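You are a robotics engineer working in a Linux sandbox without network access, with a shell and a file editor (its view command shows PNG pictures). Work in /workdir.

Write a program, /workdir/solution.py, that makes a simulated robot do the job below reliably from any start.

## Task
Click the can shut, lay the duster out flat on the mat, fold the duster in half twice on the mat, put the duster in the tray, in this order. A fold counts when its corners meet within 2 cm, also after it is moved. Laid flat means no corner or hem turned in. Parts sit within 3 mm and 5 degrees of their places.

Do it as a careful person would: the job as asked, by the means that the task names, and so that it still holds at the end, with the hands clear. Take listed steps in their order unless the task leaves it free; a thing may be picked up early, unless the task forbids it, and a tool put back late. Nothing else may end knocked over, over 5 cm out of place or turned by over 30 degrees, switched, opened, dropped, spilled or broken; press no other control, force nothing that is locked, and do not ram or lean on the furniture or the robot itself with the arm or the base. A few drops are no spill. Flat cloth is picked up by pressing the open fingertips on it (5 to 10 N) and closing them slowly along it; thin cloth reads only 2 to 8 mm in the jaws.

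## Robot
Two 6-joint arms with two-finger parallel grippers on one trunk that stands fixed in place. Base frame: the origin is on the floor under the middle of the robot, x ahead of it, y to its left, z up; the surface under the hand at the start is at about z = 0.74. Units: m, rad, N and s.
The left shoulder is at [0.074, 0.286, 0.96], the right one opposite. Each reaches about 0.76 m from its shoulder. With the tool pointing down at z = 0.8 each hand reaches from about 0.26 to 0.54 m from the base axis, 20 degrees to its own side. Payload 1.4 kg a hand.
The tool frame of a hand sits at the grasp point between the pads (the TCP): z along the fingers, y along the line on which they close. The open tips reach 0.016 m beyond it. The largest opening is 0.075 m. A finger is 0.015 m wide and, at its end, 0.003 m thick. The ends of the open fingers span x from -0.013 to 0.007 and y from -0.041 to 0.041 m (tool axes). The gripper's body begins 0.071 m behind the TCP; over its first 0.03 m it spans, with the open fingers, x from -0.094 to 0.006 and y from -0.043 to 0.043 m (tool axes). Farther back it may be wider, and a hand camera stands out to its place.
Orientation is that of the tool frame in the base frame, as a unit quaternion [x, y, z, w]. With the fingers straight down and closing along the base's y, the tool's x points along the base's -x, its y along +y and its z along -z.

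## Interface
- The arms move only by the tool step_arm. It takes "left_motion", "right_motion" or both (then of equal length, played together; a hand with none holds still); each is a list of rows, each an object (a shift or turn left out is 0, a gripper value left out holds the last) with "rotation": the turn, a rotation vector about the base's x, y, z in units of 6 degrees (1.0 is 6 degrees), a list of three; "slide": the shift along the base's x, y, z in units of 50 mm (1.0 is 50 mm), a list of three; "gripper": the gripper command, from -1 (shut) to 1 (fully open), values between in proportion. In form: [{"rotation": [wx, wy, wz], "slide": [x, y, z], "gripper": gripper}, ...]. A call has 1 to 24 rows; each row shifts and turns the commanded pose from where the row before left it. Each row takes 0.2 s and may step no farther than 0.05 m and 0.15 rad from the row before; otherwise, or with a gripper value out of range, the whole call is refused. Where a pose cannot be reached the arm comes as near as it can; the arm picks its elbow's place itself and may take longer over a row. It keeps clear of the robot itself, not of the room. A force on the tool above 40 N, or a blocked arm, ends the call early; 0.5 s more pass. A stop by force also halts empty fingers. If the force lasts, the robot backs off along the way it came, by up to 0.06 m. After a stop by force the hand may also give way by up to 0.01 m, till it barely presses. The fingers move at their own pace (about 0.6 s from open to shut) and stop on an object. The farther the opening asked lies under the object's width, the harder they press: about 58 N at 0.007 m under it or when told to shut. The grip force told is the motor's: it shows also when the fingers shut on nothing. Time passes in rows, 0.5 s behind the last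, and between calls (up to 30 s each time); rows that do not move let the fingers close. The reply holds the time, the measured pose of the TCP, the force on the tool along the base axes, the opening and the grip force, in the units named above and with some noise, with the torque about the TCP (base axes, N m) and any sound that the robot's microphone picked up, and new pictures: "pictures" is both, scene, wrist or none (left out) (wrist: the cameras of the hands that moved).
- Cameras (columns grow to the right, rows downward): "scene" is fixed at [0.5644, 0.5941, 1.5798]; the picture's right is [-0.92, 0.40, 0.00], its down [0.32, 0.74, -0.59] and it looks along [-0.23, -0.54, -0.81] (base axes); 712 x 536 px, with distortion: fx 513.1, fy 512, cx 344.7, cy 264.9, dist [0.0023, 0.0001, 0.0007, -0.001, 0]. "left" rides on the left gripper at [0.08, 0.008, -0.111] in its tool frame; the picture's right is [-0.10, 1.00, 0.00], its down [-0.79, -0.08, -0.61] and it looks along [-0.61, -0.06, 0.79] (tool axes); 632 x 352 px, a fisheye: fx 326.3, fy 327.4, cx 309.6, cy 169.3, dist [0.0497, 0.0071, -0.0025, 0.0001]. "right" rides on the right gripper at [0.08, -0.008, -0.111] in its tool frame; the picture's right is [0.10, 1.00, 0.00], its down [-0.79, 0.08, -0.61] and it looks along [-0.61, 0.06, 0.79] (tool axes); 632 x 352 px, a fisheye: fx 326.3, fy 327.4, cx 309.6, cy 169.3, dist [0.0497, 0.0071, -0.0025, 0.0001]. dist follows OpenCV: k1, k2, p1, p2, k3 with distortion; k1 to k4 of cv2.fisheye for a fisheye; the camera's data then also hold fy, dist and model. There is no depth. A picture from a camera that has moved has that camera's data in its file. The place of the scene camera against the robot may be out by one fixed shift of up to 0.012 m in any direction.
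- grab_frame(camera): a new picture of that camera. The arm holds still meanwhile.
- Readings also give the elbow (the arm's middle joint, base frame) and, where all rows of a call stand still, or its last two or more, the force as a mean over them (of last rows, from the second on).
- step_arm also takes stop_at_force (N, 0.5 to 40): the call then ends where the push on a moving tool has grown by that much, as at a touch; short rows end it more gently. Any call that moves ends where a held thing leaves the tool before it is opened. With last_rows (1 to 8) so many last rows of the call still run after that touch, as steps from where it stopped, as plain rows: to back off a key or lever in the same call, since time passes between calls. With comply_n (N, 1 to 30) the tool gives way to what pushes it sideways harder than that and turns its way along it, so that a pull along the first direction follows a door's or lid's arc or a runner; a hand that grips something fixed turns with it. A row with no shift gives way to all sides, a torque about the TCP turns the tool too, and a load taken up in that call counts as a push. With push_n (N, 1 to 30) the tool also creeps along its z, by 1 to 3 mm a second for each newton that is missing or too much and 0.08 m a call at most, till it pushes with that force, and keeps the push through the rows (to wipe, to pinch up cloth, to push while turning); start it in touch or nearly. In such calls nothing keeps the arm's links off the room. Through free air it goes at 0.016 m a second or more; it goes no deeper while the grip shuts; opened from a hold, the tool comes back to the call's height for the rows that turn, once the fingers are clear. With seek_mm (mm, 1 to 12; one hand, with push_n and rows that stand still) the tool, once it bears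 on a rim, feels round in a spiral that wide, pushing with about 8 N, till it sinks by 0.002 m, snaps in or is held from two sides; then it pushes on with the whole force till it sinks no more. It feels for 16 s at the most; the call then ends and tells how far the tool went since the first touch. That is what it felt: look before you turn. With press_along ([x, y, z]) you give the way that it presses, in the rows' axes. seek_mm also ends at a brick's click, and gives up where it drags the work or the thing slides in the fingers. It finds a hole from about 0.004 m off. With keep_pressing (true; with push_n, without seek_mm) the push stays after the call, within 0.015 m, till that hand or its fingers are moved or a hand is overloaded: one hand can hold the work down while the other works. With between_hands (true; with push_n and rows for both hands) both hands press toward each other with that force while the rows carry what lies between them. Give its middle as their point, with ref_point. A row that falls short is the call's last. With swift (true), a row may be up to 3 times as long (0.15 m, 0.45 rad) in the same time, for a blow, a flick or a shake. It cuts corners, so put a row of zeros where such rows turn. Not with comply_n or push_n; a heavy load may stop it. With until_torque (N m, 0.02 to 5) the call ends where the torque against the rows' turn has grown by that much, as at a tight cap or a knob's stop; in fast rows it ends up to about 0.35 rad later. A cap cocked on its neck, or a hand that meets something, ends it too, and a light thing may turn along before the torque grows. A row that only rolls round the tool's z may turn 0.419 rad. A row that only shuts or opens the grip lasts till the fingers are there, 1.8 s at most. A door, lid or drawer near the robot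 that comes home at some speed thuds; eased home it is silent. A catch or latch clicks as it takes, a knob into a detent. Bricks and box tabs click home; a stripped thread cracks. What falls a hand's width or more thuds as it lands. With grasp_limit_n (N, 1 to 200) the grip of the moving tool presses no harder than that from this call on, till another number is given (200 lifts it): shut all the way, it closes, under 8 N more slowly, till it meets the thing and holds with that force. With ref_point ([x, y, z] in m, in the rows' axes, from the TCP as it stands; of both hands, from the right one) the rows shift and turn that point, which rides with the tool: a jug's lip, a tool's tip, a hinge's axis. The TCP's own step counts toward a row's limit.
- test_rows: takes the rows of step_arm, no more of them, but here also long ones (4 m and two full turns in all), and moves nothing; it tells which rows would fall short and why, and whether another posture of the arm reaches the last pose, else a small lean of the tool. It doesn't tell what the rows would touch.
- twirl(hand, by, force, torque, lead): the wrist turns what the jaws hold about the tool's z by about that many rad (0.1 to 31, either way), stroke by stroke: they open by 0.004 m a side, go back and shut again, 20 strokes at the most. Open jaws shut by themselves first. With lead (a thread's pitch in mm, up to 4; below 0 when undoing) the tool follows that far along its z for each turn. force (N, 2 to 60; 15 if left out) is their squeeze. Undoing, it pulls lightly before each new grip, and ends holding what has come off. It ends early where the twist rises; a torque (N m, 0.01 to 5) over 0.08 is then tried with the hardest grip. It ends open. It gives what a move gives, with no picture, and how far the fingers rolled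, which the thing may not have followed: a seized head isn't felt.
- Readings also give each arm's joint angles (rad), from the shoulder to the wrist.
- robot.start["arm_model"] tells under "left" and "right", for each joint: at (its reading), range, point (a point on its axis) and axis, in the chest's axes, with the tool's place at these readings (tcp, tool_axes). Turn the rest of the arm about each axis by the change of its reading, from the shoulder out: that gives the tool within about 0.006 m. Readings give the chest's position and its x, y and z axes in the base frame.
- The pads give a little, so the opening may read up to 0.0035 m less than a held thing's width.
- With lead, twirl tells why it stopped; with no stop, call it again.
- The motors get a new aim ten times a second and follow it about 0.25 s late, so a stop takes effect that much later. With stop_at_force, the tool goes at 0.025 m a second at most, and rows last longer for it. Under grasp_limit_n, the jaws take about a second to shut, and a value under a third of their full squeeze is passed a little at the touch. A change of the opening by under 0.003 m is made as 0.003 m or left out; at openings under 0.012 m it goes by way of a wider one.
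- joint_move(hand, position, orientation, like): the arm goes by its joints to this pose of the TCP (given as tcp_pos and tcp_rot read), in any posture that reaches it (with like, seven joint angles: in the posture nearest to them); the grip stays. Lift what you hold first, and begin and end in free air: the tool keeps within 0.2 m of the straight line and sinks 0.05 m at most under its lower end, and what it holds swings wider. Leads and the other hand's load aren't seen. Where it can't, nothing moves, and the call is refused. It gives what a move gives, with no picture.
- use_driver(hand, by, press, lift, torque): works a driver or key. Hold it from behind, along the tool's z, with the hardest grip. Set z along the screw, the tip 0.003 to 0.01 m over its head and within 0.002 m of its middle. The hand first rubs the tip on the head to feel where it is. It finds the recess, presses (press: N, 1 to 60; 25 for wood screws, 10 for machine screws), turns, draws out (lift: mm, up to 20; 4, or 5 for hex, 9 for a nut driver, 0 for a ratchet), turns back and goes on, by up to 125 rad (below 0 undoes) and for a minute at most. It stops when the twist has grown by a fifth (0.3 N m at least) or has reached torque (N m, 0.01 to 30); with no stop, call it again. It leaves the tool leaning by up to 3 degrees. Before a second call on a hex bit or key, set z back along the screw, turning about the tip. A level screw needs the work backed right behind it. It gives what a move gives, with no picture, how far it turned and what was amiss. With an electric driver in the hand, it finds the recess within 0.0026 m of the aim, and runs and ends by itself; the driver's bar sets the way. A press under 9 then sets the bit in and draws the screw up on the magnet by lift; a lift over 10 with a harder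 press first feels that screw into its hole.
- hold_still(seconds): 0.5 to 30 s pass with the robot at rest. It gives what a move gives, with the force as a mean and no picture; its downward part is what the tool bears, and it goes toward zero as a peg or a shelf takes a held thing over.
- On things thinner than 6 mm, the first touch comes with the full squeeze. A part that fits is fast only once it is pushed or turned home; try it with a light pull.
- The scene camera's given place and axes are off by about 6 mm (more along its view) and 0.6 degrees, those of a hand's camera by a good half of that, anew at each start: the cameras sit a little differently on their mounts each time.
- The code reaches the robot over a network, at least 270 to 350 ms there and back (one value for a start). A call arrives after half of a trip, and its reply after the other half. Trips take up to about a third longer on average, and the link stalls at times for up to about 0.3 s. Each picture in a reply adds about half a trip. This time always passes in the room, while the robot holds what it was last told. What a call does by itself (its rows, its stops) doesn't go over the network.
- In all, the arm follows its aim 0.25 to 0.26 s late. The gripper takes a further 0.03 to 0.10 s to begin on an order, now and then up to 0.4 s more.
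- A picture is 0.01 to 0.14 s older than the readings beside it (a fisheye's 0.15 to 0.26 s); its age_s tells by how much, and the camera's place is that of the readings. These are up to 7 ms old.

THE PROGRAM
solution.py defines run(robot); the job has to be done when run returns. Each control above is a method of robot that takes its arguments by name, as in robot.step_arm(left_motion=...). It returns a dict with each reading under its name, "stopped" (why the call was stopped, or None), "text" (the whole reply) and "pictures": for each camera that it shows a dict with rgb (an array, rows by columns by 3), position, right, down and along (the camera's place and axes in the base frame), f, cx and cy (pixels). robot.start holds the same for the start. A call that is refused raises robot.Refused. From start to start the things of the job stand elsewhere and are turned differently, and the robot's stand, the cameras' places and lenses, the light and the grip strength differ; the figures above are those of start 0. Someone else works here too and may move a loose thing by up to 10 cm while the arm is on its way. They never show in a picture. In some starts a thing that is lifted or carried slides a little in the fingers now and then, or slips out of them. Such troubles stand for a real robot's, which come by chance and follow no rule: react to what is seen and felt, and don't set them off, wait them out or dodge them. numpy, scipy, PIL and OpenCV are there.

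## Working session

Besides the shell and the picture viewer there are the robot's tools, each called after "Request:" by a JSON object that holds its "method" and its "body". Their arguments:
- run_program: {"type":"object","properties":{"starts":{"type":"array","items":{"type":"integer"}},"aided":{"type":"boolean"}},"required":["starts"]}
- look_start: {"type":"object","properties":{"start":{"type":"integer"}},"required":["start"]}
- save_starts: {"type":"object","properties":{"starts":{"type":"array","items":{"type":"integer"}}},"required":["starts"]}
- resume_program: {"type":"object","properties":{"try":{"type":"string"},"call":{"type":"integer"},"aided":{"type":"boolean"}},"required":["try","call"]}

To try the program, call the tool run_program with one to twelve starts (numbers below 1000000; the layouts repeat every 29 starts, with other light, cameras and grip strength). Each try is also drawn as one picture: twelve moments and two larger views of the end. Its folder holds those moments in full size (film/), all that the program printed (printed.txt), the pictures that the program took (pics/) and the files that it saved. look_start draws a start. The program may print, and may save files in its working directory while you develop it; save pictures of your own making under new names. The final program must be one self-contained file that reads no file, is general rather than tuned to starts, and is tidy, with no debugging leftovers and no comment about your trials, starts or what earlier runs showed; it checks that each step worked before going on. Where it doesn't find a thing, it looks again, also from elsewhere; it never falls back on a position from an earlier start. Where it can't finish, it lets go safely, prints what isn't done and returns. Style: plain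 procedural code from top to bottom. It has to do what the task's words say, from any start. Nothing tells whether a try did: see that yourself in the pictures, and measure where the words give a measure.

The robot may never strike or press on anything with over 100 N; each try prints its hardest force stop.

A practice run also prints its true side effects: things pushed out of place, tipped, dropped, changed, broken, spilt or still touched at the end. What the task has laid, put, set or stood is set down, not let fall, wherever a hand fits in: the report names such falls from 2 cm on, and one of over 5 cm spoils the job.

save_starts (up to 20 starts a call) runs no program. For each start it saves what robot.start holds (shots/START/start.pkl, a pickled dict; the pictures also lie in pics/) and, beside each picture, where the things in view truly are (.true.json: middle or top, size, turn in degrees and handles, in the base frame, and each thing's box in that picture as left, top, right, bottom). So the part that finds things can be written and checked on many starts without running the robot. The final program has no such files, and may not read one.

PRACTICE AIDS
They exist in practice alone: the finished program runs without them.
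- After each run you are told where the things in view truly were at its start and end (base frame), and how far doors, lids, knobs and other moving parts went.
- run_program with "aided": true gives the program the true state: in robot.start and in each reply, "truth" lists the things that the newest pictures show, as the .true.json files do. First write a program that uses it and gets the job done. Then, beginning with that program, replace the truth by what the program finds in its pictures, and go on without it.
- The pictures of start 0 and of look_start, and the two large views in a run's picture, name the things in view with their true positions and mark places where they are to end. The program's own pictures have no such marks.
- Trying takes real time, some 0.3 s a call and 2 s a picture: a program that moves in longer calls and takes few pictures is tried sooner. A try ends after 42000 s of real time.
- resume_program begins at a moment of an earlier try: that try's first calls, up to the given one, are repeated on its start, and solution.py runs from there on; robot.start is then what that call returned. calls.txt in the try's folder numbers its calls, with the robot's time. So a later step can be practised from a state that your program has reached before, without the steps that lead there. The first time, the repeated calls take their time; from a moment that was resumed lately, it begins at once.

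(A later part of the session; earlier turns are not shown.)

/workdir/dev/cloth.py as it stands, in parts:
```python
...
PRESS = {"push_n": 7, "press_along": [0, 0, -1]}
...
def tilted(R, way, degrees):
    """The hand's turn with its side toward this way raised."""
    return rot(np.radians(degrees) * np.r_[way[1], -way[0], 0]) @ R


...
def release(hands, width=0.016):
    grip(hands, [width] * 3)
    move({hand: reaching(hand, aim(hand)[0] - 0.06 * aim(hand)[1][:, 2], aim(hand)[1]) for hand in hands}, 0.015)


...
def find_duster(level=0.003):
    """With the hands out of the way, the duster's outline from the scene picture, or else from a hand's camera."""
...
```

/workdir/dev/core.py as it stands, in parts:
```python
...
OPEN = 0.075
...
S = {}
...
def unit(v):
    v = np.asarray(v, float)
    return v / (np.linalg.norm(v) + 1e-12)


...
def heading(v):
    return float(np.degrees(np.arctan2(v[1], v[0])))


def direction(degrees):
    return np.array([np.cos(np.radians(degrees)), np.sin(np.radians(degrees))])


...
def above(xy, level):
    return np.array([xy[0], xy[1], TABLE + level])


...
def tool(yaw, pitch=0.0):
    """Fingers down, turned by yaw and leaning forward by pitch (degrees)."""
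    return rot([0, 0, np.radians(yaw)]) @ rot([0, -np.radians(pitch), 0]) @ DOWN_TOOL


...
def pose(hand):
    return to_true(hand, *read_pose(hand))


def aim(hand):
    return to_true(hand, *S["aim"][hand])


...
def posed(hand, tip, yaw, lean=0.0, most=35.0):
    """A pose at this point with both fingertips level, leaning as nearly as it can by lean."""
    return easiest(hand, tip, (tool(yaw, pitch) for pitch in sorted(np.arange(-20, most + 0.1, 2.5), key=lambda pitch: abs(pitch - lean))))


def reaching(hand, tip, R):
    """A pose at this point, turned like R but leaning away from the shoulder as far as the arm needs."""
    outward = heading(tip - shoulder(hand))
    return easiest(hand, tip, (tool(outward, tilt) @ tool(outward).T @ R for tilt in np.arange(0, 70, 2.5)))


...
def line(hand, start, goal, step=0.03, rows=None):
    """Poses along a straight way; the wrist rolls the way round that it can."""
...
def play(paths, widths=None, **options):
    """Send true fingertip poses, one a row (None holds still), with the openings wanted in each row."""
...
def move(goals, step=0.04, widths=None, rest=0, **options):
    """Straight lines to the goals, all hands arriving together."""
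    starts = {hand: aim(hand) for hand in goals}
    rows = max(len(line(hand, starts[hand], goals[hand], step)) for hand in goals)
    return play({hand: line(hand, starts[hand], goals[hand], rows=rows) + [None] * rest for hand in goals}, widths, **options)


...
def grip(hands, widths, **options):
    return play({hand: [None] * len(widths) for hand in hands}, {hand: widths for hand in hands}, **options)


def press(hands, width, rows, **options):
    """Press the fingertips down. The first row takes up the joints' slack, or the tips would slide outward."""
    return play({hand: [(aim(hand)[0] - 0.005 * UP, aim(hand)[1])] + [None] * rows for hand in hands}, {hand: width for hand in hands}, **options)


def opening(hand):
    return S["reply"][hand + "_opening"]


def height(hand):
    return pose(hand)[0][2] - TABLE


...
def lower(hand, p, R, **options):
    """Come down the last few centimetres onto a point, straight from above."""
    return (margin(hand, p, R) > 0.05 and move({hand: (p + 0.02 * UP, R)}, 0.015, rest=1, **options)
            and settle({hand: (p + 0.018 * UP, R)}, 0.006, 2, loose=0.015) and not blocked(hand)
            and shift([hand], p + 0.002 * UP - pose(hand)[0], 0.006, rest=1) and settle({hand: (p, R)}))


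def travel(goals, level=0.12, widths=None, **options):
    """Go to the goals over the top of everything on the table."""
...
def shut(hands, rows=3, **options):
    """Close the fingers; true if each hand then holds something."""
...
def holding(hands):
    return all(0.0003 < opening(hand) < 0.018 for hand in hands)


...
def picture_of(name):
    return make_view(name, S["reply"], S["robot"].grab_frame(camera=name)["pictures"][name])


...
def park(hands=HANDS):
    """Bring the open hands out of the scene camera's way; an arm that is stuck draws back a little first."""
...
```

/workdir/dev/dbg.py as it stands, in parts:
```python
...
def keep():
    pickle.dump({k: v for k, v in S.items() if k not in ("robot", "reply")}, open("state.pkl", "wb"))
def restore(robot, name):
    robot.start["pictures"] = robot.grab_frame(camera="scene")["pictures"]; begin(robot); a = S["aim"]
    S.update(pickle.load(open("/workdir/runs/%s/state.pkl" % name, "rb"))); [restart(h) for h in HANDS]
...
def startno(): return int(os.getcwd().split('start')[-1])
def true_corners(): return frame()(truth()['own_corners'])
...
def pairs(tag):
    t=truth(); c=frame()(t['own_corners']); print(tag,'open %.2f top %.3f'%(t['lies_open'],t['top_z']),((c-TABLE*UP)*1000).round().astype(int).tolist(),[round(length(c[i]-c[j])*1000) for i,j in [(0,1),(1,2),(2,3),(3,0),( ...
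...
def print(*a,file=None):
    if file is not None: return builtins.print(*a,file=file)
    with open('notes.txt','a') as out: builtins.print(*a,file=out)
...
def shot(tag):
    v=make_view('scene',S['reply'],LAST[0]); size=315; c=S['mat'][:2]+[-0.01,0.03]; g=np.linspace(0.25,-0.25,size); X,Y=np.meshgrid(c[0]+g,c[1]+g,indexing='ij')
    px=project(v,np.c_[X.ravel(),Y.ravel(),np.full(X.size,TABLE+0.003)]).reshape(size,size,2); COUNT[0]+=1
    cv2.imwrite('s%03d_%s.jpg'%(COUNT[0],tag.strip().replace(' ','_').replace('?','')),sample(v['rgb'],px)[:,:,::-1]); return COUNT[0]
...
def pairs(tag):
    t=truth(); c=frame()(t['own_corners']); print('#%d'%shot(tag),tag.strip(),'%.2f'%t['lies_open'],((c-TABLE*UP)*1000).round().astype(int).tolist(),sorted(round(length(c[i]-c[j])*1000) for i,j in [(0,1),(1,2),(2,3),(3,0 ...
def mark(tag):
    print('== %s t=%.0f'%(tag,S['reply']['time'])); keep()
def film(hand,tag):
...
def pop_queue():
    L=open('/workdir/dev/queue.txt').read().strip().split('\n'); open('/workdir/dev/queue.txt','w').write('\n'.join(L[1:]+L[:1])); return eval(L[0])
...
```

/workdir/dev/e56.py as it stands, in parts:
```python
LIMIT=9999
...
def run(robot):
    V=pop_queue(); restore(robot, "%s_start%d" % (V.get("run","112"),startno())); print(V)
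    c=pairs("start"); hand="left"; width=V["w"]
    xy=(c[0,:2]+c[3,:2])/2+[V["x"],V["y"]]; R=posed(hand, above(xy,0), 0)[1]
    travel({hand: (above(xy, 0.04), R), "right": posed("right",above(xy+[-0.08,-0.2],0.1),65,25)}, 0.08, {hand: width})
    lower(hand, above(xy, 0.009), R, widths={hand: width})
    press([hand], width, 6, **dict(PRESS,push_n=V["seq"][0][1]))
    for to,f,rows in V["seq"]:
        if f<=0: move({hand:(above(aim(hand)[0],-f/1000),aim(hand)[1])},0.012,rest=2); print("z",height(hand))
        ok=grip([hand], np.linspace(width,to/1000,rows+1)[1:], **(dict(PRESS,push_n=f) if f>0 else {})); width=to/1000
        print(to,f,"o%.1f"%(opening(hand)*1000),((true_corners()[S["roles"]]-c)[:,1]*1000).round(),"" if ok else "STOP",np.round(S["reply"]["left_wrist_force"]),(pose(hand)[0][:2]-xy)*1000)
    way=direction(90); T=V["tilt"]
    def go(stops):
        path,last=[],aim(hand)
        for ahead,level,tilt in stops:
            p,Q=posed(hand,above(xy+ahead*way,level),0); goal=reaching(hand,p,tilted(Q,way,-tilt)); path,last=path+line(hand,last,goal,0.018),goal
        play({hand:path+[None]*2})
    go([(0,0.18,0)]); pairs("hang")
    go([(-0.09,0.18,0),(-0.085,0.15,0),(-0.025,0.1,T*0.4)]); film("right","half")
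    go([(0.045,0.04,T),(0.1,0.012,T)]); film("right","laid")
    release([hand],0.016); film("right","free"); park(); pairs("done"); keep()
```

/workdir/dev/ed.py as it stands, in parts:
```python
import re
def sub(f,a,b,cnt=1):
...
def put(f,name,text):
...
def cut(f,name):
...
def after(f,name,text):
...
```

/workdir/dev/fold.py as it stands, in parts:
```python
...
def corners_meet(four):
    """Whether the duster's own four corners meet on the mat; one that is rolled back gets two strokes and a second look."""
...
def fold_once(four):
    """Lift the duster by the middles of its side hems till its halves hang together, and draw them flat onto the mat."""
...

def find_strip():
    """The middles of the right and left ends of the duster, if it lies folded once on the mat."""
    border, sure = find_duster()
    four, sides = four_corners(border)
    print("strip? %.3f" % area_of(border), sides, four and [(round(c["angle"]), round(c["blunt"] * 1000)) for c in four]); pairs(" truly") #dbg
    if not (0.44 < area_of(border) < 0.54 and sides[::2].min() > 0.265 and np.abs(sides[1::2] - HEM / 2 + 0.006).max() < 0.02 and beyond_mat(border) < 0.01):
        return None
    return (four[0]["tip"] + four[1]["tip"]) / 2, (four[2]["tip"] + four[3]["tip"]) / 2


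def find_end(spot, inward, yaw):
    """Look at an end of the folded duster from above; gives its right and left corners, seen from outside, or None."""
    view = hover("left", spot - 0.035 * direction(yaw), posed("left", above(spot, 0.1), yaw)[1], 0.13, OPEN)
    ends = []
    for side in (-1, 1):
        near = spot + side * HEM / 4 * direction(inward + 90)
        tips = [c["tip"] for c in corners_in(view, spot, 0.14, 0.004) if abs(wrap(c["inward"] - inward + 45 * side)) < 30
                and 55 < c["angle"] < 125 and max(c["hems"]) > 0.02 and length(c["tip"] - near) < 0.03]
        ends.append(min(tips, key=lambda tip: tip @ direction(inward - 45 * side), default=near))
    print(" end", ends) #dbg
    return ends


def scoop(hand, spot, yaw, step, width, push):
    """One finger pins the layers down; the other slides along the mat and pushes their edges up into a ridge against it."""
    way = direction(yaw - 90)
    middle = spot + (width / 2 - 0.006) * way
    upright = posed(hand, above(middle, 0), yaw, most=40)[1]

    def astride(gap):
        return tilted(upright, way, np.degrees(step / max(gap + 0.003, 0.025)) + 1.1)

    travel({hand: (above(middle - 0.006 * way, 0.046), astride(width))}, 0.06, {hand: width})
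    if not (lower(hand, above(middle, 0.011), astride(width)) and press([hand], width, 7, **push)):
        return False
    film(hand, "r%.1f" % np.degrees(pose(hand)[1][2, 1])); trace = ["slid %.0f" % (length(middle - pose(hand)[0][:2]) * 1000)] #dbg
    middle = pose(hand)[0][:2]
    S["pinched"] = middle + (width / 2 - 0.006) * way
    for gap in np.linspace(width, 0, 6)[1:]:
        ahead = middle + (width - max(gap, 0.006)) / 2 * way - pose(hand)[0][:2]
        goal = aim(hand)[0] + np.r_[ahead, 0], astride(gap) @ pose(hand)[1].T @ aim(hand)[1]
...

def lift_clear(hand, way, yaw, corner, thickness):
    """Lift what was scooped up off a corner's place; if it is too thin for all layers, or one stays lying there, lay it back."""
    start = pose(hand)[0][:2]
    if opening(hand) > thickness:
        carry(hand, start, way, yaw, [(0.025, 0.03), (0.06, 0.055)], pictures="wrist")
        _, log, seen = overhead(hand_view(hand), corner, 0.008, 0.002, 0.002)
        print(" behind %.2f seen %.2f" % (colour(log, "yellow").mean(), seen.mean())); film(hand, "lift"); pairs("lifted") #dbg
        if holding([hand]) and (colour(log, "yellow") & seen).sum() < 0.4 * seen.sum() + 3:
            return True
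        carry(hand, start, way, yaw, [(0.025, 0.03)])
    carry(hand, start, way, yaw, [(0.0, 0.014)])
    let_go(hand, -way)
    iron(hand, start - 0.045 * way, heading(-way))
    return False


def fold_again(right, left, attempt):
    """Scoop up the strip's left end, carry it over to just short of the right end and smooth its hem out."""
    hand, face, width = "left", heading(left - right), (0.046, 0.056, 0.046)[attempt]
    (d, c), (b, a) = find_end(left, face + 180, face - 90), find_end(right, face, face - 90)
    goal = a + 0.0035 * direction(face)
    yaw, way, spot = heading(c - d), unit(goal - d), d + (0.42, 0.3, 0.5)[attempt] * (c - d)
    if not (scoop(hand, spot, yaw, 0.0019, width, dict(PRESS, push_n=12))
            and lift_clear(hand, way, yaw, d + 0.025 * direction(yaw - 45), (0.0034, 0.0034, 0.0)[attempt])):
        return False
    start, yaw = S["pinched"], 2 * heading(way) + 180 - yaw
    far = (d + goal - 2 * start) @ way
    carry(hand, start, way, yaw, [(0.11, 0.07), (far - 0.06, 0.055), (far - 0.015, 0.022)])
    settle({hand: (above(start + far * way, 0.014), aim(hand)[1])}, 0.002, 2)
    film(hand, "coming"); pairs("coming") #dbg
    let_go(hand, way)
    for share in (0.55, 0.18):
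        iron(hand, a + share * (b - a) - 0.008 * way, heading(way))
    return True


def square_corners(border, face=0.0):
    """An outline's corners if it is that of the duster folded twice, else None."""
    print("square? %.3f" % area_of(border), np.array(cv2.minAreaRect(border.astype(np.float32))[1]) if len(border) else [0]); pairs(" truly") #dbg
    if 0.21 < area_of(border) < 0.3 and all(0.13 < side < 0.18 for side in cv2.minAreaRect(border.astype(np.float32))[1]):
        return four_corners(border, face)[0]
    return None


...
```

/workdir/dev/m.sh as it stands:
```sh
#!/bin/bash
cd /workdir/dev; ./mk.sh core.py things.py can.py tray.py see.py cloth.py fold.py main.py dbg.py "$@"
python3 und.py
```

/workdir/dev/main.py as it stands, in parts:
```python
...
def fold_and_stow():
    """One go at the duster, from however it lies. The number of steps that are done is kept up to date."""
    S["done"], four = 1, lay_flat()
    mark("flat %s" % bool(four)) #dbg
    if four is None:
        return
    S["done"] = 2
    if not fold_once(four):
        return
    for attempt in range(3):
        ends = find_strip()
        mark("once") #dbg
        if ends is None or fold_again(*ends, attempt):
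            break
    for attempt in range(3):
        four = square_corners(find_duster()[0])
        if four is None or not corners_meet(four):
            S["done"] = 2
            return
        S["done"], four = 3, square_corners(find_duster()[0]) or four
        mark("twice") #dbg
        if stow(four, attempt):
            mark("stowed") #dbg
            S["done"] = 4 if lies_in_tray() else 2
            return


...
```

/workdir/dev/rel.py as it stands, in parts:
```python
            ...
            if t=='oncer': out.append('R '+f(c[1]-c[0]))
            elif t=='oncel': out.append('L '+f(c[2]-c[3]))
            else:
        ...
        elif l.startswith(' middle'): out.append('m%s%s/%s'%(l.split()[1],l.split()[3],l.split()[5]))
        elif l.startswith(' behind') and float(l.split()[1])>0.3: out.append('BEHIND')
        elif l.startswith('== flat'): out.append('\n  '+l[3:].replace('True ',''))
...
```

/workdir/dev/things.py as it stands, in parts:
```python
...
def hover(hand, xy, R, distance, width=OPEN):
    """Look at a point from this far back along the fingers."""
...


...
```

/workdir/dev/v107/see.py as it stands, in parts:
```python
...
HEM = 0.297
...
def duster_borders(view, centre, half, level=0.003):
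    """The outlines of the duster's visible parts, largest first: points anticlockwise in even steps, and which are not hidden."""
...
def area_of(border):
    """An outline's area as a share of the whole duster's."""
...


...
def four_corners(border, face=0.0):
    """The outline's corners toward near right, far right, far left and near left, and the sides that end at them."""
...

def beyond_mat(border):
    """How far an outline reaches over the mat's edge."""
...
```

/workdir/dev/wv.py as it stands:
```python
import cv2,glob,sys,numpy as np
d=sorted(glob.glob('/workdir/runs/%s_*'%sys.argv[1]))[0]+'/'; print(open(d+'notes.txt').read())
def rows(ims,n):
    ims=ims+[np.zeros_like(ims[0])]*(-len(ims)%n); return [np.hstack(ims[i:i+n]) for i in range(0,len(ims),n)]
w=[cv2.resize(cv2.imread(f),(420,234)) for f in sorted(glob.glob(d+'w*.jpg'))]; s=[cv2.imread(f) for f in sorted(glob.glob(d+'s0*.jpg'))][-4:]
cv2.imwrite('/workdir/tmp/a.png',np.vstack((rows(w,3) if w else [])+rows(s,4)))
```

```bash
cd /workdir/dev; mkdir -p v116; cp core.py things.py can.py tray.py see.py cloth.py fold.py main.py v116/; sed -n '/^def hover/,/^$/p;/^def hand_view/,/^$/p' things.py; cat > /tmp/p.py <<'E'
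exec(open('ed.py').read())
for n in ('find_end','let_go','lift_clear'): cut('fold.py',n)
sc=cut('fold.py','scoop')
after('fold.py','square_corners',sc)
put('fold.py','find_strip','''
def find_strip():
    """The right and left ends of the duster's hems, if it lies folded once on the mat."""
    border, _ = find_duster()
    four, sides = four_corners(border)
    print("strip? %.3f" % area_of(border), sides, four and [(round(c["angle"]), round(c["blunt"] * 1000)) for c in four]); pairs(" truly") #dbg
    if 0.43 < area_of(border) < 0.54 and sides[::2].min() > 0.26 and np.abs(sides[1::2] - HEM / 2 + 0.008).max() < 0.025 and beyond_mat(border) < 0.01:
        return four[0]["tip"], four[3]["tip"]
    return None


def strip_ends(view, spot, yaw):
    """How far the strip's right and left ends lie from a place on it; nan for one that is not seen."""
    points = np.vstack([np.zeros((0, 2))] + [border[sure] for border, sure in duster_borders(view, spot, 0.19)]) - spot
    reach = points[np.abs(points @ direction(yaw)) < 0.015] @ direction(yaw + 90)
    return np.array([np.median(end) if len(end) else np.nan for end in (-reach[reach < -0.08], reach[reach > 0.08])])


def take_middle(hand, right, left):
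    """Draw both layers up into a ridge across the strip's middle. The fingers close on it off the mat, or the lower layer would slip out."""
    along, yaw = unit(left - right), heading(left - right) - 90
    spot = (right + left) / 2 + 0.058 * direction(yaw)
    for attempt, force in enumerate((12, 16, 20, 20)):
        R, push = posed(hand, above(spot, 0), yaw)[1], dict(PRESS, push_n=force)
        ends = np.nan_to_num(strip_ends(hover(hand, spot, R, 0.13, OPEN), spot, yaw), nan=HEM / 2)
        spot = spot + (ends[1] - ends[0]) / 2 * along
        c0 = true_corners()[S["roles"]]; spot = spot + V.get("aside", 0) * along * (attempt == 0) #dbg
        travel({hand: (above(spot, 0.04), R)}, 0.08)
        if not (lower(hand, above(spot, 0.009), R) and press([hand], OPEN, 6, **push)):
            continue
        got = (pose(hand)[0] - c0[[0, 3]].mean(0))[:2] @ along #dbg
        grip([hand], np.linspace(OPEN, 0.038, 9)[1:], **push)
        move({hand: (above(aim(hand)[0], 0.006), aim(hand)[1])}, 0.012, rest=2)
        shut([hand], 6)
        drawn = strip_ends(picture_of(hand), pose(hand)[0][:2], yaw)
        print(" ridge got %.0f o%.1f in %.0f surplus %.0f" % (got * 1000, opening(hand) * 1000, (ends - drawn).sum() * 1000, (drawn[1] - drawn[0]) * 1000), ((true_corners()[S["roles"]] - c0)[:, 1] * 1000).round().astype(int)); film(hand, "ridge") #dbg
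        if holding([hand]) and (ends - drawn).sum() > 0.042 and abs(drawn[1] - drawn[0] - 0.003) < 0.012 + 0.003 * attempt:
            return True
        press([hand], 0, 5, **PRESS)
        grip([hand], np.minimum(0.008 * np.arange(1, 10), 0.06), **PRESS)
    return False
''')
put('fold.py','fold_again','''
def fold_again():
    """Lift the strip by its middle till its halves hang together, and draw them flat onto the mat with the hand leaning ahead."""
    hand, way, strip = "left", direction(90), find_strip()
    if strip is None or not take_middle(hand, *strip):
        return False
    start = np.array([pose(hand)[0][0], S["mat"][1]])
    stops = ((-0.11, 0.18, 15), (-0.105, 0.15, 15), (-0.05, 0.1, 25), (0.02, 0.04, 50), (0.075, 0.012, 50))
    follow(hand, [(above(aim(hand)[0], 0.18), aim(hand)[1])])
    pairs("hang") #dbg
    follow(hand, [(above(start + ahead * way, level), tilted(tool(0), way, -tilt)) for ahead, level, tilt in stops])
    release([hand])
    return True
''')
put('cloth.py','carry','''
def follow(hand, stops):
    """Take one hand gently through these poses."""
    path, last = [], aim(hand)
    for stop in stops:
        goal = reaching(hand, *stop)
        path, last = path + line(hand, last, goal, 0.018), goal
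    return play({hand: path + [None] * 2})


def carry(hand, start, way, yaw, stops):
    """Take one hand through stops: each a way from the start and a height."""
    return follow(hand, [posed(hand, above(start + ahead * way, level), yaw) for ahead, level in stops])
''')
sub('main.py','''    if not fold_once(four):
        return
    for attempt in range(3):
        ends = find_strip()
        mark("once") #dbg
        if ends is None or fold_again(*ends, attempt):
            break
''','''    if not (fold_once(four) and fold_again()):
        return
''')
sub('fold.py','''    if strip is None or not take_middle''','''    mark("once") #dbg
    if strip is None or not take_middle''')
sub('rel.py',"        elif l.startswith(' behind')","        elif l.startswith(' ridge'): out.append(re.sub(' +',' ',l[7:].replace('surplus ','s').replace('got ','@').replace('in ','i')).replace('[ ','['))\n        elif l.startswith(' behind')")
sub('rel.py',"            elif t=='oncel'","            elif t=='hang': out.append('h%d,%d,%d'%tuple(c[1:,2]-c[0,2]))\n            elif t=='oncel'")
E
python3 /tmp/p.py; cat > e57.py <<'E'
V={}; LIMIT=9999
def setup(): pass
def run(robot):
    V.update(pop_queue()); restore(robot, "%s_start%d" % (V.get("run","112"),startno())); print(V); S["meet"]=0.03
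    print(fold_again()); four = square_corners(find_duster()[0]); corners_meet(four)
E
echo 'dict(aside=0.006)' > queue.txt; ./m.sh e57.py
```

```text
def hand_view(hand):
    return views()[hand] if hand in S["reply"].get("pictures", {}) else picture_of(hand)

def hover(hand, xy, R, distance, width=OPEN):
    """Look at a point from this far back along the fingers."""
    travel({hand: reaching(hand, viewpoint(xy, R, distance), R)}, 0.1, {hand: width}, pictures="wrist")
    return hand_view(hand)

dups ['play', 'fold_once', 'run', 'report', 'pairs']
shadow cloth in layer_gap
undefined run {'refusal'}
```

Request:
{"method": "resume_program", "body": {"try": "112_start70", "call": 166, "aided": true}}

```text
start 70: the program crashed; ended at 469 s after 46 calls; force stops 0; side effects: none; picture: runs/123_start70/film.png
truly, at the start (base frame, m): wax can middle [0.394, -0.357, 0.759], turned -124.0 degrees; wax can lid middle [0.324, -0.249, 0.746], turned -170.0 degrees; duster middle [0.512, -0.221, 0.758], its own corners [[0.452, -0.207, 0.741], [0.44, -0.294, 0.755], [0.557, -0.184, 0.743], [0.491, -0.111, 0.744]], 25% lying open; mat top [0.46, 0.005, 0.74], turned -90.0 degrees; tray top [0.453, 0.266, 0.744], turned -116.0 degrees; crayon middle [0.372, -0.461, 0.748], turned -20.0 degrees; tray middle [0.453, 0.266, 0.755], turned -116.0 degrees
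truly, at the end (base frame, m): wax can middle [0.393, -0.356, 0.759], turned -123.0 degrees; wax can lid middle [0.393, -0.356, 0.777], turned -158.0 degrees; duster middle [0.407, 0.041, 0.748], its own corners [[0.337, -0.005, 0.741], [0.333, -0.022, 0.75], [0.344, -0.042, 0.743], [0.347, -0.039, 0.741]], 26% lying open; mat top [0.46, 0.005, 0.74], turned -90.0 degrees; tray top [0.461, 0.325, 0.744], turned -91.0 degrees; crayon middle [0.372, -0.461, 0.748], turned -20.0 degrees; tray middle [0.461, 0.325, 0.755], turned -91.0 degrees
Traceback (most recent call last):
  File "solution.py", line 1897, in run
    print(fold_again()); four = square_corners(find_duster()[0]); corners_meet(four)
                                                                  ~~~~~~~~~~~~^^^^^^
  File "solution.py", line 1584, in corners_meet
    inward = heading(four[2]["tip"] - four[0]["tip"])
                     ~~~~^^^
TypeError: 'NoneType' object is not subscriptable
```

```bash
cd /workdir/dev; python3 rel.py 123; cat some.py; python3 some.py 5 0 116_125:6,7,8,9,10,11,13,14,15,17,18,19,20,21,22
```

```text
--- 70 {'aside': 0.006}|st[296,140,292,137]|@5 o2.6 i37 s-10 [17 31 -23 -18]|@-2 o3.0 i48 s-0 [23 27 -31 -22]|h16,15,-1|sq[190,145]
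import sys,glob,cv2,numpy as np,os
# some.py cols crop run_start:n,n ...
cols=int(sys.argv[1]); c=int(sys.argv[2]); W=1260//cols; ims=[]
for a in sys.argv[3:]:
    r,ns=a.split(':'); r,s=r.split('_')
    for n in ns.split(','):
        f=glob.glob('/workdir/runs/%s_start%s/s%03d_*.jpg'%(r,s,int(n)))[0]; im=cv2.imread(f); k=c*im.shape[0]//315
        im=cv2.resize(im[k:im.shape[0]-k,k+k//2:im.shape[0]-k+k//2],(W,W),interpolation=cv2.INTER_CUBIC); t=s+':'+os.path.basename(f)[1:-4].lstrip('0')
        cv2.putText(im,t,(2,11),0,.4,(0,0,0),3); cv2.putText(im,t,(2,11),0,.4,(255,255,255),1); ims.append(im)
while len(ims)%cols: ims.append(0*ims[0])
cv2.imwrite('/workdir/tmp/a.png',np.vstack([np.hstack(ims[i:i+cols]) for i in range(0,len(ims),cols)]))
```

```bash
cd /workdir/dev; grep -E 'take_middle' ../runs/123_start70/log.txt | cut -c1-170; echo; grep -E 'run<' ../runs/122_start70/log.txt | cut -c1-130; python3 wv.py 123 >/dev/null
```

```text
379 travel<take_middle l [398   9  37] d[ 0 -4  3] y-1 p-1 r0.8 f[-2  1  0] o74.7  
380 lower<take_middle l [399   7  28] d[-1 -3  1] y-1 p-0 r0.6 f[-1  0  1] o74.7  
382 lower<take_middle l [397   5  12] d[ 0 -3  0] y-1 p-0 r0.5 f[0 0 1] o74.7  
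385 press<take_middle l [399   4   0] d[ -1  -2 -24] y-1 p-0 r-0.1 f[-2  3 10] o74.7  
390 take_middle<fold_again l [399   4   0] d[  0  -2 -24] y-1 p-0 r-0.2 f[-3  2 13] o35.9  
392 take_middle<fold_again l [399   3   2] d[-1 -1  4] y-0 p-0 r-0.7 f[ 2 -2 -2] o35.9  
394 shut<take_middle l [399   3   2] d[-1 -1  4] y-0 p-0 r-0.7 f[ 2 -2  0] o2.6  
398 press<take_middle l [400   2   1] d[ -1  -1 -14] y-0 p-0 r-0.7 f[-1  1  6] o2.6  
402 take_middle<fold_again l [401 -11   2] d[ -3  13 -14] y-0 p0 r-3.9 f[ 0 -2  8] o59.9  
408 travel<take_middle l [396   6  38] d[ 2 -1  2] y-1 p-0 r0.4 f[0 0 1] o74.7  
409 lower<take_middle l [397   6  27] d[2 0 2] y-1 p-0 r0.4 f[0 1 1] o74.7  
410 lower<take_middle l [398   5  13] d[1 0 0] y-1 p-0 r0.3 f[0 0 2] o74.7  
416 press<take_middle l [404   4  -1] d[ -1   0 -32] y-0 p1 r-0.3 f[-2  1 11] o74.7  
438 take_middle<fold_again l [404   6  -1] d[ -2  -2 -32] y0 p0 r-0.4 f[-2  1 17] o38.5  
440 take_middle<fold_again l [405   6   1] d[-2 -2  5] y0 p0 r-0.5 f[0 0 1] o38.5  
444 shut<take_middle l [405   7   1] d[-2 -3  5] y0 p0 r-0.1 f[0 1 0] o3.0  

382 run<<module> l [400   0  -1] d[  2   1 -24] y0 p0 r0.1 f[-1  2 13] o63.3  
384 run<<module> l [400   0  -1] d[  1   2 -24] y0 p0 r-0.1 f[-4  3 13] o55.9  
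386 run<<module> l [400   0  -1] d[  2   1 -24] y0 p0 r0.1 f[-1  3 12] o42.9  
388 run<<module> l [400   0  -1] d[  2   2 -24] y0 p0 r0.1 f[-2  4 12] o35.9  
391 run<<module> l [401   1   3] d[1 1 3] y0 p-0 r0.2 f[ 0  0 -1] o36.3  
394 run<<module> l [401   1   3] d[1 1 3] y0 p-0 r0.1 f[ 2 -2  0] o20.4  
396 run<<module> l [401   1   3] d[1 1 3] y0 p-0 r0.1 f[ 1 -2  0] o20.4  
398 run<<module> l [401   1   3] d[1 1 3] y0 p-0 r0.1 f[ 2 -2 -1] o3.3  
```

View /workdir/tmp/a.png

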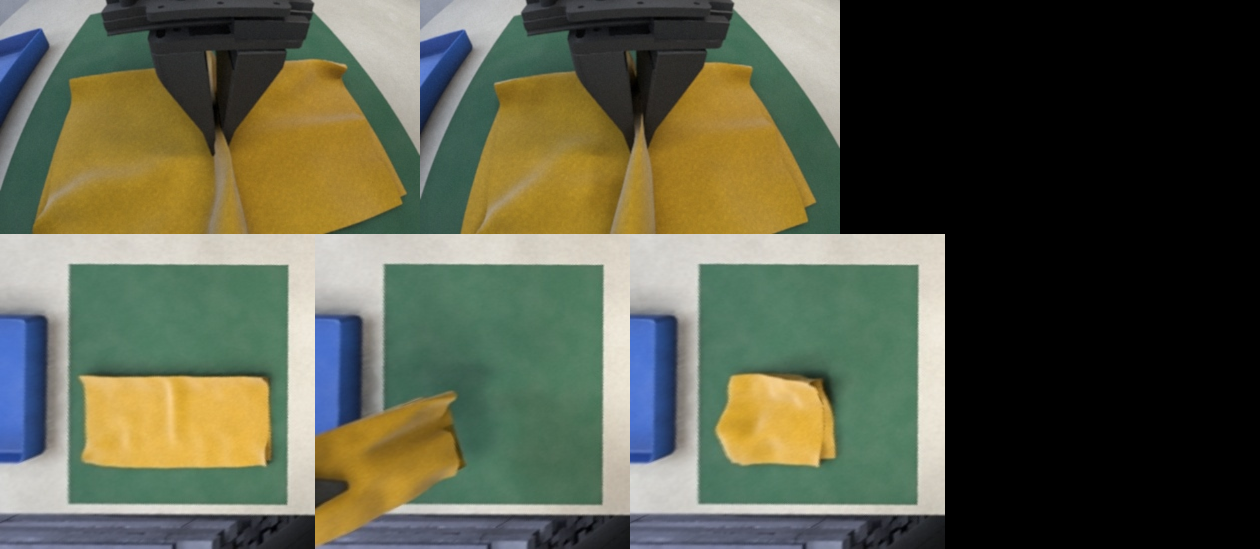

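```bash
cd /workdir/dev; echo 'dict(w=0.075,seq=[(38,12,8),(0,-11,6)],x=0.055,y=0.006,tilt=50)' > queue.txt; ./m.sh e56.py
```

```text
dups ['play', 'fold_once', 'run', 'report', 'pairs']
shadow cloth in layer_gap
undefined V in take_middle
undefined take_middle {'V'}
undefined run {'refusal'}
```

Request:
{"method": "resume_program", "body": {"try": "112_start70", "call": 166, "aided": true}}

```text
start 70: the program ran to its end; ended at 414 s after 23 calls; force stops 0; side effects: none; picture: runs/124_start70/film.png
truly, at the start (base frame, m): wax can middle [0.394, -0.357, 0.759], turned -124.0 degrees; wax can lid middle [0.324, -0.249, 0.746], turned -170.0 degrees; duster middle [0.512, -0.221, 0.758], its own corners [[0.452, -0.207, 0.741], [0.44, -0.294, 0.755], [0.557, -0.184, 0.743], [0.491, -0.111, 0.744]], 25% lying open; mat top [0.46, 0.005, 0.74], turned -90.0 degrees; tray top [0.453, 0.266, 0.744], turned -116.0 degrees; crayon middle [0.372, -0.461, 0.748], turned -20.0 degrees; tray middle [0.453, 0.266, 0.755], turned -116.0 degrees
truly, at the end (base frame, m): wax can middle [0.393, -0.356, 0.759], turned -123.0 degrees; wax can lid middle [0.393, -0.356, 0.777], turned -158.0 degrees; duster middle [0.403, 0.059, 0.752], its own corners [[0.34, 0.013, 0.741], [0.327, -0.006, 0.744], [0.345, -0.017, 0.743], [0.351, -0.013, 0.741]], 24% lying open; mat top [0.46, 0.005, 0.74], turned -90.0 degrees; tray top [0.461, 0.325, 0.744], turned -91.0 degrees; crayon middle [0.372, -0.461, 0.748], turned -20.0 degrees; tray middle [0.461, 0.325, 0.755], turned -91.0 degrees
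```

```bash
cd /workdir/dev; python3 wv.py 124;  python3 some.py 5 0 116_125:6,7,8,9,10,11,13,14,15,17,18,19,20,21,22
```

```text
{'w': 0.075, 'seq': [(38, 12, 8), (0, -11, 6)], 'x': 0.055, 'y': 0.006, 'tilt': 50}
#1 start 0.51 [[344, -150, 2], [337, -148, 8], [340, 148, 1], [344, 148, 1]]
38 12 o35.9 [ 18.  19. -18. -18.]  [-4.  3. 12.] [ 0.646 -0.121]
z 0.0056761482044179745
0 -11 o3.7 [ 34.  37. -22. -22.]  [ 2. -2. -0.] [2.194 0.499]
#2 hang 0.07 [[363, -9, 43], [354, -12, 50], [351, 17, 49], [360, 6, 44]]
#6 done 0.24 [[350, -21, 3], [332, -10, 4], [345, 9, 1], [356, -17, 1]]
```

View /workdir/tmp/a.png

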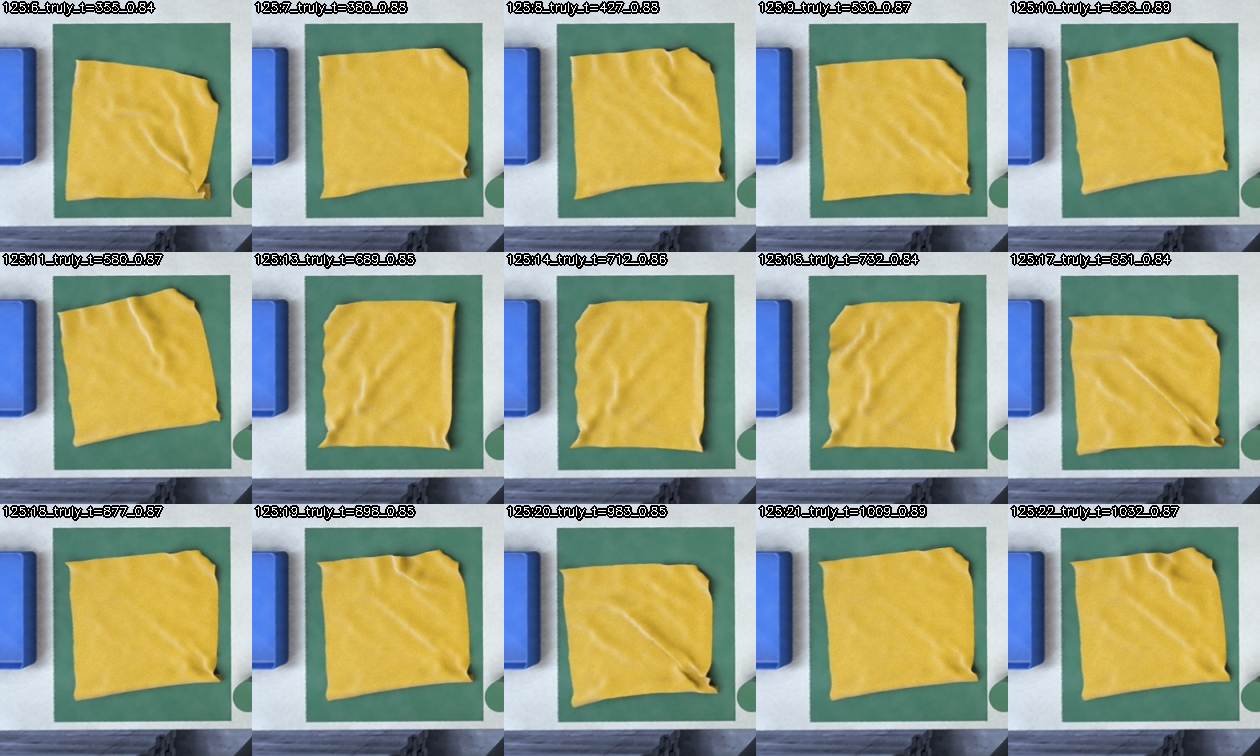

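```bash
cd /workdir/dev; python3 - <<'E'
import cv2,glob,numpy as np
R=[]
for r in ('122','124'):
    d='/workdir/runs/%s_start70/'%r
    w=[cv2.resize(cv2.imread(f)[70:290,170:390],(315,315),interpolation=cv2.INTER_CUBIC) for f in sorted(glob.glob(d+'w*.jpg'))]
    s=cv2.resize(cv2.imread(sorted(glob.glob(d+'s0*.jpg'))[-1])[110:270,60:220],(315,315),interpolation=cv2.INTER_CUBIC)
    R.append(np.hstack(w+[s]))
cv2.imwrite('/workdir/tmp/a.png',np.vstack(R))
E
tail -7 ../runs/124_start70/log.txt | cut -c1-150
```

```text
393 run<<module> l [401   6   8] d[ 1  1 -3] y0 p0 r0.3 f[ 2 -2  0] o3.7  
397 go<run l [397   4 178] d[2 1 2] y-0 p12 r0.2 f[ 2  0 -2] o3.7  
401 go<run l [398 -17  99] d[ 1 -3  1] y0 p5 r-19.1 f[ 0 -1  1] o3.7  
405 go<run l [397 106  12] d[ 2 -1  0] y-0 p-0 r-49.3 f[-2 -1  1] o3.7  
407 release<run l [397 106  12] d[2 0 0] y-1 p0 r-49.3 f[-3  0  2] o15.5  
408 release<run l [399 151  49] d[0 0 2] y-1 p0 r-49.2 f[-1 -1 -1] o15.5  
413 travel<park l [218 406 232] d[ 2  4 -2] y19 p-1 r-0.1 f[ 0  0 -2] o75.1 r [ 217 -412  228] d[3 2 2] y-19 p-1 r0.1 f[-1  1 -2] o74.7  
```

View /workdir/tmp/a.png

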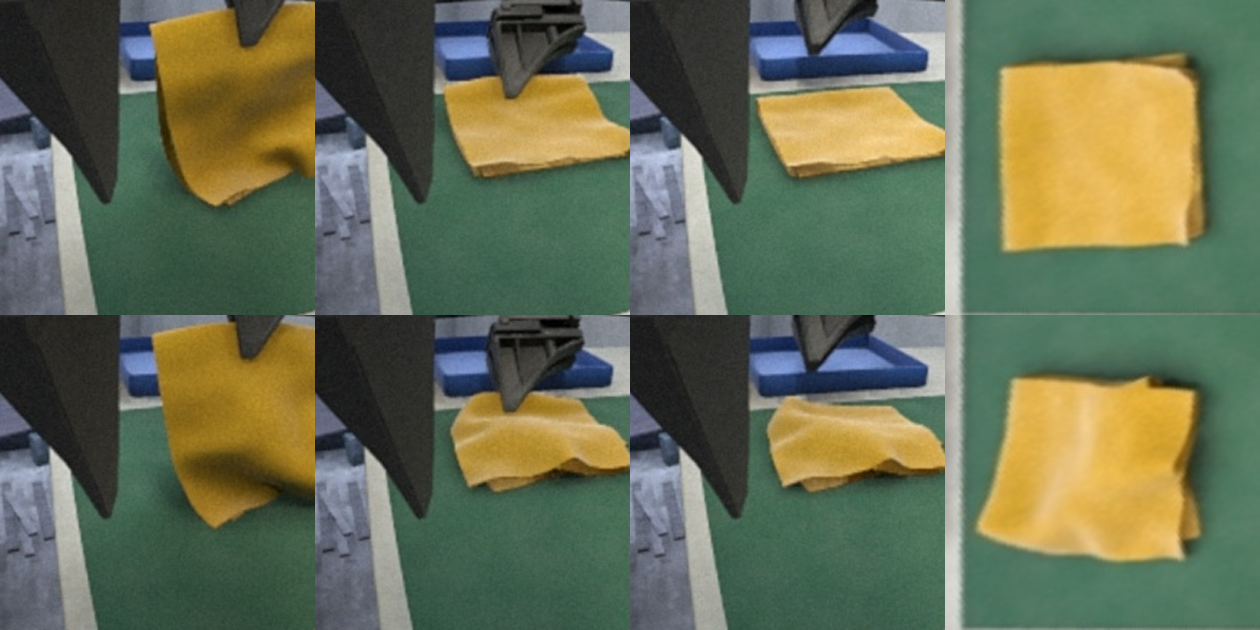

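```bash
cd /workdir/dev; python3 - <<'E'
exec(open('ed.py').read())
s=open('e56.py').read()
s=s.replace('posed("right",above(xy+[-0.08,-0.2],0.1),65,25)','posed("right",above([0.24,xy[1]-0.13],0.13),30,20)')
s=s[:s.index('    way=direction(90)')]+'''    way=direction(90)
    def go(stops): follow(hand,[(above(xy+a*way,l),tilted(tool(0),way,-t)) for a,l,t in stops]); film("right","go")
    go([(0,0.165,V.get("up",15))]); pairs("hang")
    for stops in V["path"]: go(stops)
    release([hand],0.016); film("right","free"); park(); pairs("done"); keep()
'''
open('e56.py','w').write(s)
E
echo 'dict(w=0.075,seq=[(38,12,8),(0,-10,6)],x=0.066,y=0.006,path=[[(-0.16,0.165,35)],[(-0.15,0.145,35),(-0.07,0.12,40)],[(-0.01,0.09,45)],[(0.045,0.045,50),(0.09,0.012,50)]])' > queue.txt; ./m.sh e56.py
```

```text
dups ['play', 'fold_once', 'run', 'report', 'pairs']
shadow cloth in layer_gap
undefined V in take_middle
undefined take_middle {'V'}
undefined run {'refusal'}
```

Request:
{"method": "resume_program", "body": {"try": "112_start70", "call": 166, "aided": true}}

```text
start 70: the program ran to its end; ended at 420 s after 29 calls; force stops 0; side effects: none; picture: runs/125_start70/film.png
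truly, at the start (base frame, m): wax can middle [0.394, -0.357, 0.759], turned -124.0 degrees; wax can lid middle [0.324, -0.249, 0.746], turned -170.0 degrees; duster middle [0.512, -0.221, 0.758], its own corners [[0.452, -0.207, 0.741], [0.44, -0.294, 0.755], [0.557, -0.184, 0.743], [0.491, -0.111, 0.744]], 25% lying open; mat top [0.46, 0.005, 0.74], turned -90.0 degrees; tray top [0.453, 0.266, 0.744], turned -116.0 degrees; crayon middle [0.372, -0.461, 0.748], turned -20.0 degrees; tray middle [0.453, 0.266, 0.755], turned -116.0 degrees
truly, at the end (base frame, m): wax can middle [0.393, -0.356, 0.759], turned -123.0 degrees; wax can lid middle [0.393, -0.356, 0.777], turned -158.0 degrees; duster middle [0.403, 0.049, 0.745], its own corners [[0.326, -0.012, 0.746], [0.329, -0.018, 0.751], [0.338, -0.027, 0.745], [0.34, -0.025, 0.743]], 27% lying open; mat top [0.46, 0.005, 0.74], turned -90.0 degrees; tray top [0.461, 0.325, 0.744], turned -91.0 degrees; crayon middle [0.372, -0.461, 0.748], turned -20.0 degrees; tray middle [0.461, 0.325, 0.755], turned -91.0 degrees
```

```bash
cd /workdir/dev; python3 wv.py 125; tail -8 ../runs/125_start70/log.txt | cut -c1-90
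```

```text
{'w': 0.075, 'seq': [(38, 12, 8), (0, -10, 6)], 'x': 0.066, 'y': 0.006, 'path': [[(-0.16, 0.165, 35)], [(-0.15, 0.145, 35), (-0.07, 0.12, 40)], [(-0.01, 0.09, 45)], [(0.045, 0.045, 50), (0.09, 0.012, 50)]]}
#1 start 0.51 [[344, -150, 2], [337, -148, 8], [340, 148, 1], [344, 148, 1]]
38 12 o38.1 [ 15.  17. -15. -15.]  [-1.  2. 13.] [0.584 0.443]
z 0.004945217393573231
0 -10 o3.3 [ 30.  32. -21. -21.]  [ 1.  0. -0.] [ 2.433 -0.145]
#3 hang 0.07 [[342, -3, 30], [334, -2, 38], [343, 32, 34], [344, 18, 30]]
#9 done 0.27 [[342, -31, 5], [334, -22, 11], [331, -16, 6], [344, -29, 3]]

398 follow<go l [410   7 155] d[ 0 -2  0] y-0 p-0 r-13.8 f[ 0 -1 -2] o3.3  
402 follow<go l [ 411 -154  169] d[-1 -1 -4] y-4 p5 r-39.8 f[0 0 0] o3.3  
406 follow<go l [409 -62 116] d[ 1 -3  4] y0 p-0 r-38.4 f[ 4 -3 -1] o3.3  
408 follow<go l [409  -3  88] d[ 2 -2  2] y0 p-0 r-43.5 f[ 4 -2 -1] o3.3  
411 follow<go l [410  96  14] d[ 0 -1 -2] y-0 p0 r-48.8 f[-3 -1  1] o3.3  
414 release<run l [410  95  15] d[ 0  0 -3] y-1 p0 r-49.1 f[-3  0  1] o16.3  
415 release<run l [411 139  52] d[-1  2 -1] y-1 p0 r-49.3 f[ 0  0 -2] o16.3  
419 travel<park l [219 409 238] d[ 1  1 -8] y20 p-0 r0.2 f[-1 -1 -1] o74.7 r [ 215 -410  2
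```

View /workdir/tmp/a.png

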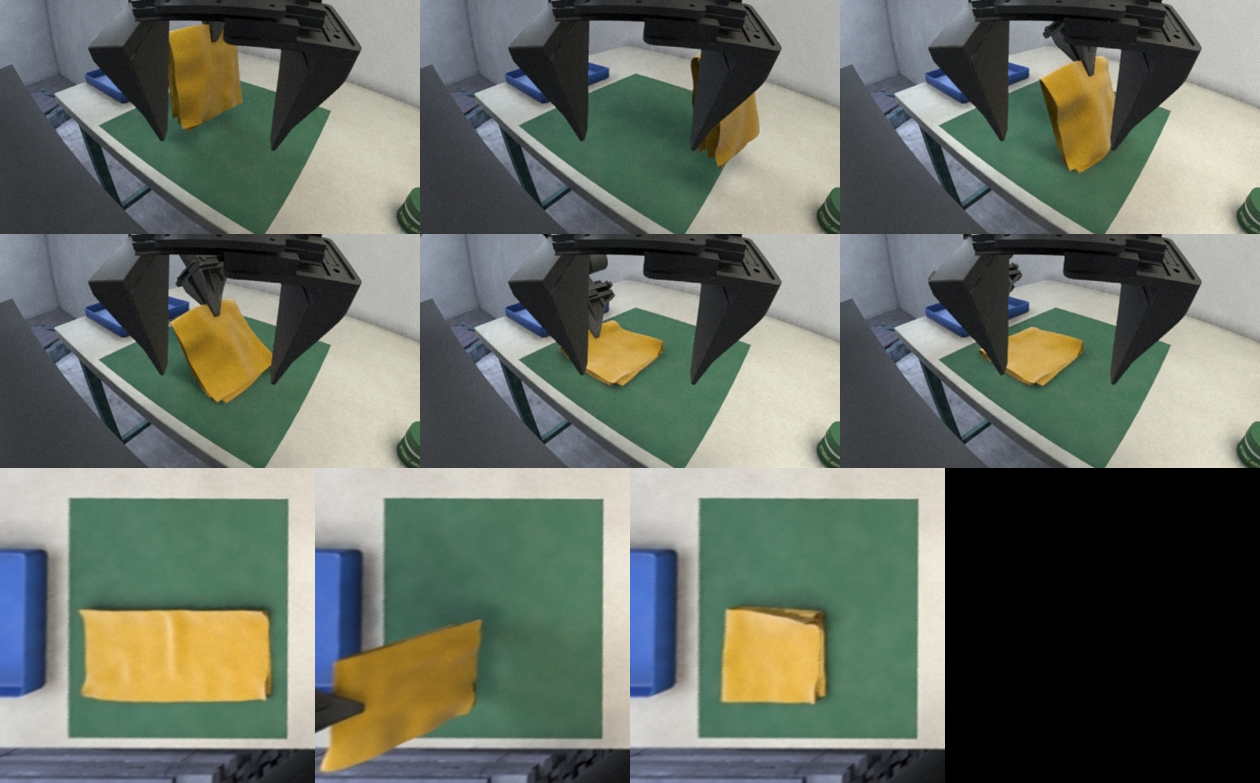

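```bash
cd /workdir/dev; python3 - <<'E'
s=open('e56.py').read()
s=s.replace(', "right": posed("right",above([0.24,xy[1]-0.13],0.13),30,20)','')
s=s[:s.index('    way=direction(90)')]+'''    way=direction(90)
    def go(stops,yaw=0,lean=0): follow(hand,[(above(xy+a*way,l),tilted(tool(yaw,lean*l/0.165),direction(90+yaw),-t)) for a,l,t in stops])
    def rel(tag):
        c=true_corners()[S["roles"]]*1000; shot(tag); d=c[:,None]-c[None]; print(tag,"%d/%d"%(np.linalg.norm(d[...,:2],axis=2).max(),np.linalg.norm(d,axis=2).max()),*["%d,%d,%d"%tuple(v) for v in c[1:]-c[0]])
    P={"A":[(-0.16,0.165,35),(-0.15,0.145,35),(-0.07,0.12,40),(-0.01,0.09,45),(0.045,0.045,50),(0.09,0.012,50)],
       "B":[(-0.16,0.165,35),(-0.15,0.14,35),(-0.09,0.115,40),(-0.03,0.07,45),(0.02,0.03,50),(0.1,0.012,50)],
       "C":[(-0.13,0.165,15),(-0.125,0.14,15),(-0.06,0.115,15),(0.0,0.07,15),(0.05,0.03,15),(0.11,0.012,15)],
       "D":[(-0.16,0.165,60),(-0.15,0.135,60),(-0.09,0.11,60),(-0.03,0.07,60),(0.02,0.03,60),(0.09,0.016,58)]}
    go([(0,0.165,15)]); rel("hang")
    for k,(name,yaw,lean) in enumerate(V["path"]):
        if k: go([(0.05,0.08,30),(0,0.165,15)])
        go(P[name],yaw,lean); rel("%s%d_%d"%(name,yaw,lean))
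    release([hand],0.016); park(); rel("done"); keep()
'''
open('e56.py','w').write(s)
E
echo 'dict(w=0.075,seq=[(38,12,8),(0,-10,6)],x=0.057,y=0.0,path=[("A",0,0),("B",0,0),("C",0,0),("D",0,0),("B",20,0),("B",0,15),("B",0,0)])' > queue.txt; ./m.sh e56.py
```

```text
dups ['play', 'fold_once', 'run', 'report', 'pairs']
shadow cloth in layer_gap
undefined V in take_middle
undefined take_middle {'V'}
undefined run {'refusal'}
```

Request:
{"method": "resume_program", "body": {"try": "112_start70", "call": 166, "aided": true}}

```text
start 70: the program ran to its end; ended at 489 s after 47 calls; force stops 0; side effects: none; picture: runs/126_start70/film.png
truly, at the start (base frame, m): wax can middle [0.394, -0.357, 0.759], turned -124.0 degrees; wax can lid middle [0.324, -0.249, 0.746], turned -170.0 degrees; duster middle [0.512, -0.221, 0.758], its own corners [[0.452, -0.207, 0.741], [0.44, -0.294, 0.755], [0.557, -0.184, 0.743], [0.491, -0.111, 0.744]], 25% lying open; mat top [0.46, 0.005, 0.74], turned -90.0 degrees; tray top [0.453, 0.266, 0.744], turned -116.0 degrees; crayon middle [0.372, -0.461, 0.748], turned -20.0 degrees; tray middle [0.453, 0.266, 0.755], turned -116.0 degrees
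truly, at the end (base frame, m): wax can middle [0.393, -0.356, 0.759], turned -123.0 degrees; wax can lid middle [0.393, -0.356, 0.777], turned -158.0 degrees; duster middle [0.401, 0.046, 0.752], its own corners [[0.373, -0.017, 0.741], [0.33, -0.014, 0.747], [0.344, -0.035, 0.743], [0.347, -0.031, 0.741]], 25% lying open; mat top [0.46, 0.005, 0.74], turned -90.0 degrees; tray top [0.461, 0.325, 0.744], turned -91.0 degrees; crayon middle [0.372, -0.461, 0.748], turned -20.0 degrees; tray middle [0.461, 0.325, 0.755], turned -91.0 degrees
```

```bash
cd /workdir/dev; python3 wv.py 126
```

```text
{'w': 0.075, 'seq': [(38, 12, 8), (0, -10, 6)], 'x': 0.057, 'y': 0.0, 'path': [('A', 0, 0), ('B', 0, 0), ('C', 0, 0), ('D', 0, 0), ('B', 20, 0), ('B', 0, 15), ('B', 0, 0)]}
#1 start 0.51 [[344, -150, 2], [337, -148, 8], [340, 148, 1], [344, 148, 1]]
38 12 o38.5 [  9.  15. -14. -14.]  [ 0. -0. 14.] [-1.023  2.227]
z 0.003446460096703907
0 -10 o2.6 [ 15.  30. -26. -15.]  [-2. -0.  0.] [2.159 2.226]
hang 39/41 0,0,16 3,38,13 6,22,-1
A0_0 32/33 -9,19,10 -16,28,4 2,2,-3
B0_0 25/25 -12,20,4 9,17,-1 5,1,-1
C0_0 28/28 -11,19,3 12,25,-1 5,3,-1
D0_0 27/27 -3,17,6 21,16,-2 6,3,-2
B20_0 20/20 -5,13,5 0,19,-4 1,5,-4
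B0_15 24/24 -11,18,3 12,18,-2 3,3,-2
B0_0 43/43 -14,21,4 28,17,-2 3,3,-2
done 43/43 -13,21,4 29,17,-2 3,3,-2
```

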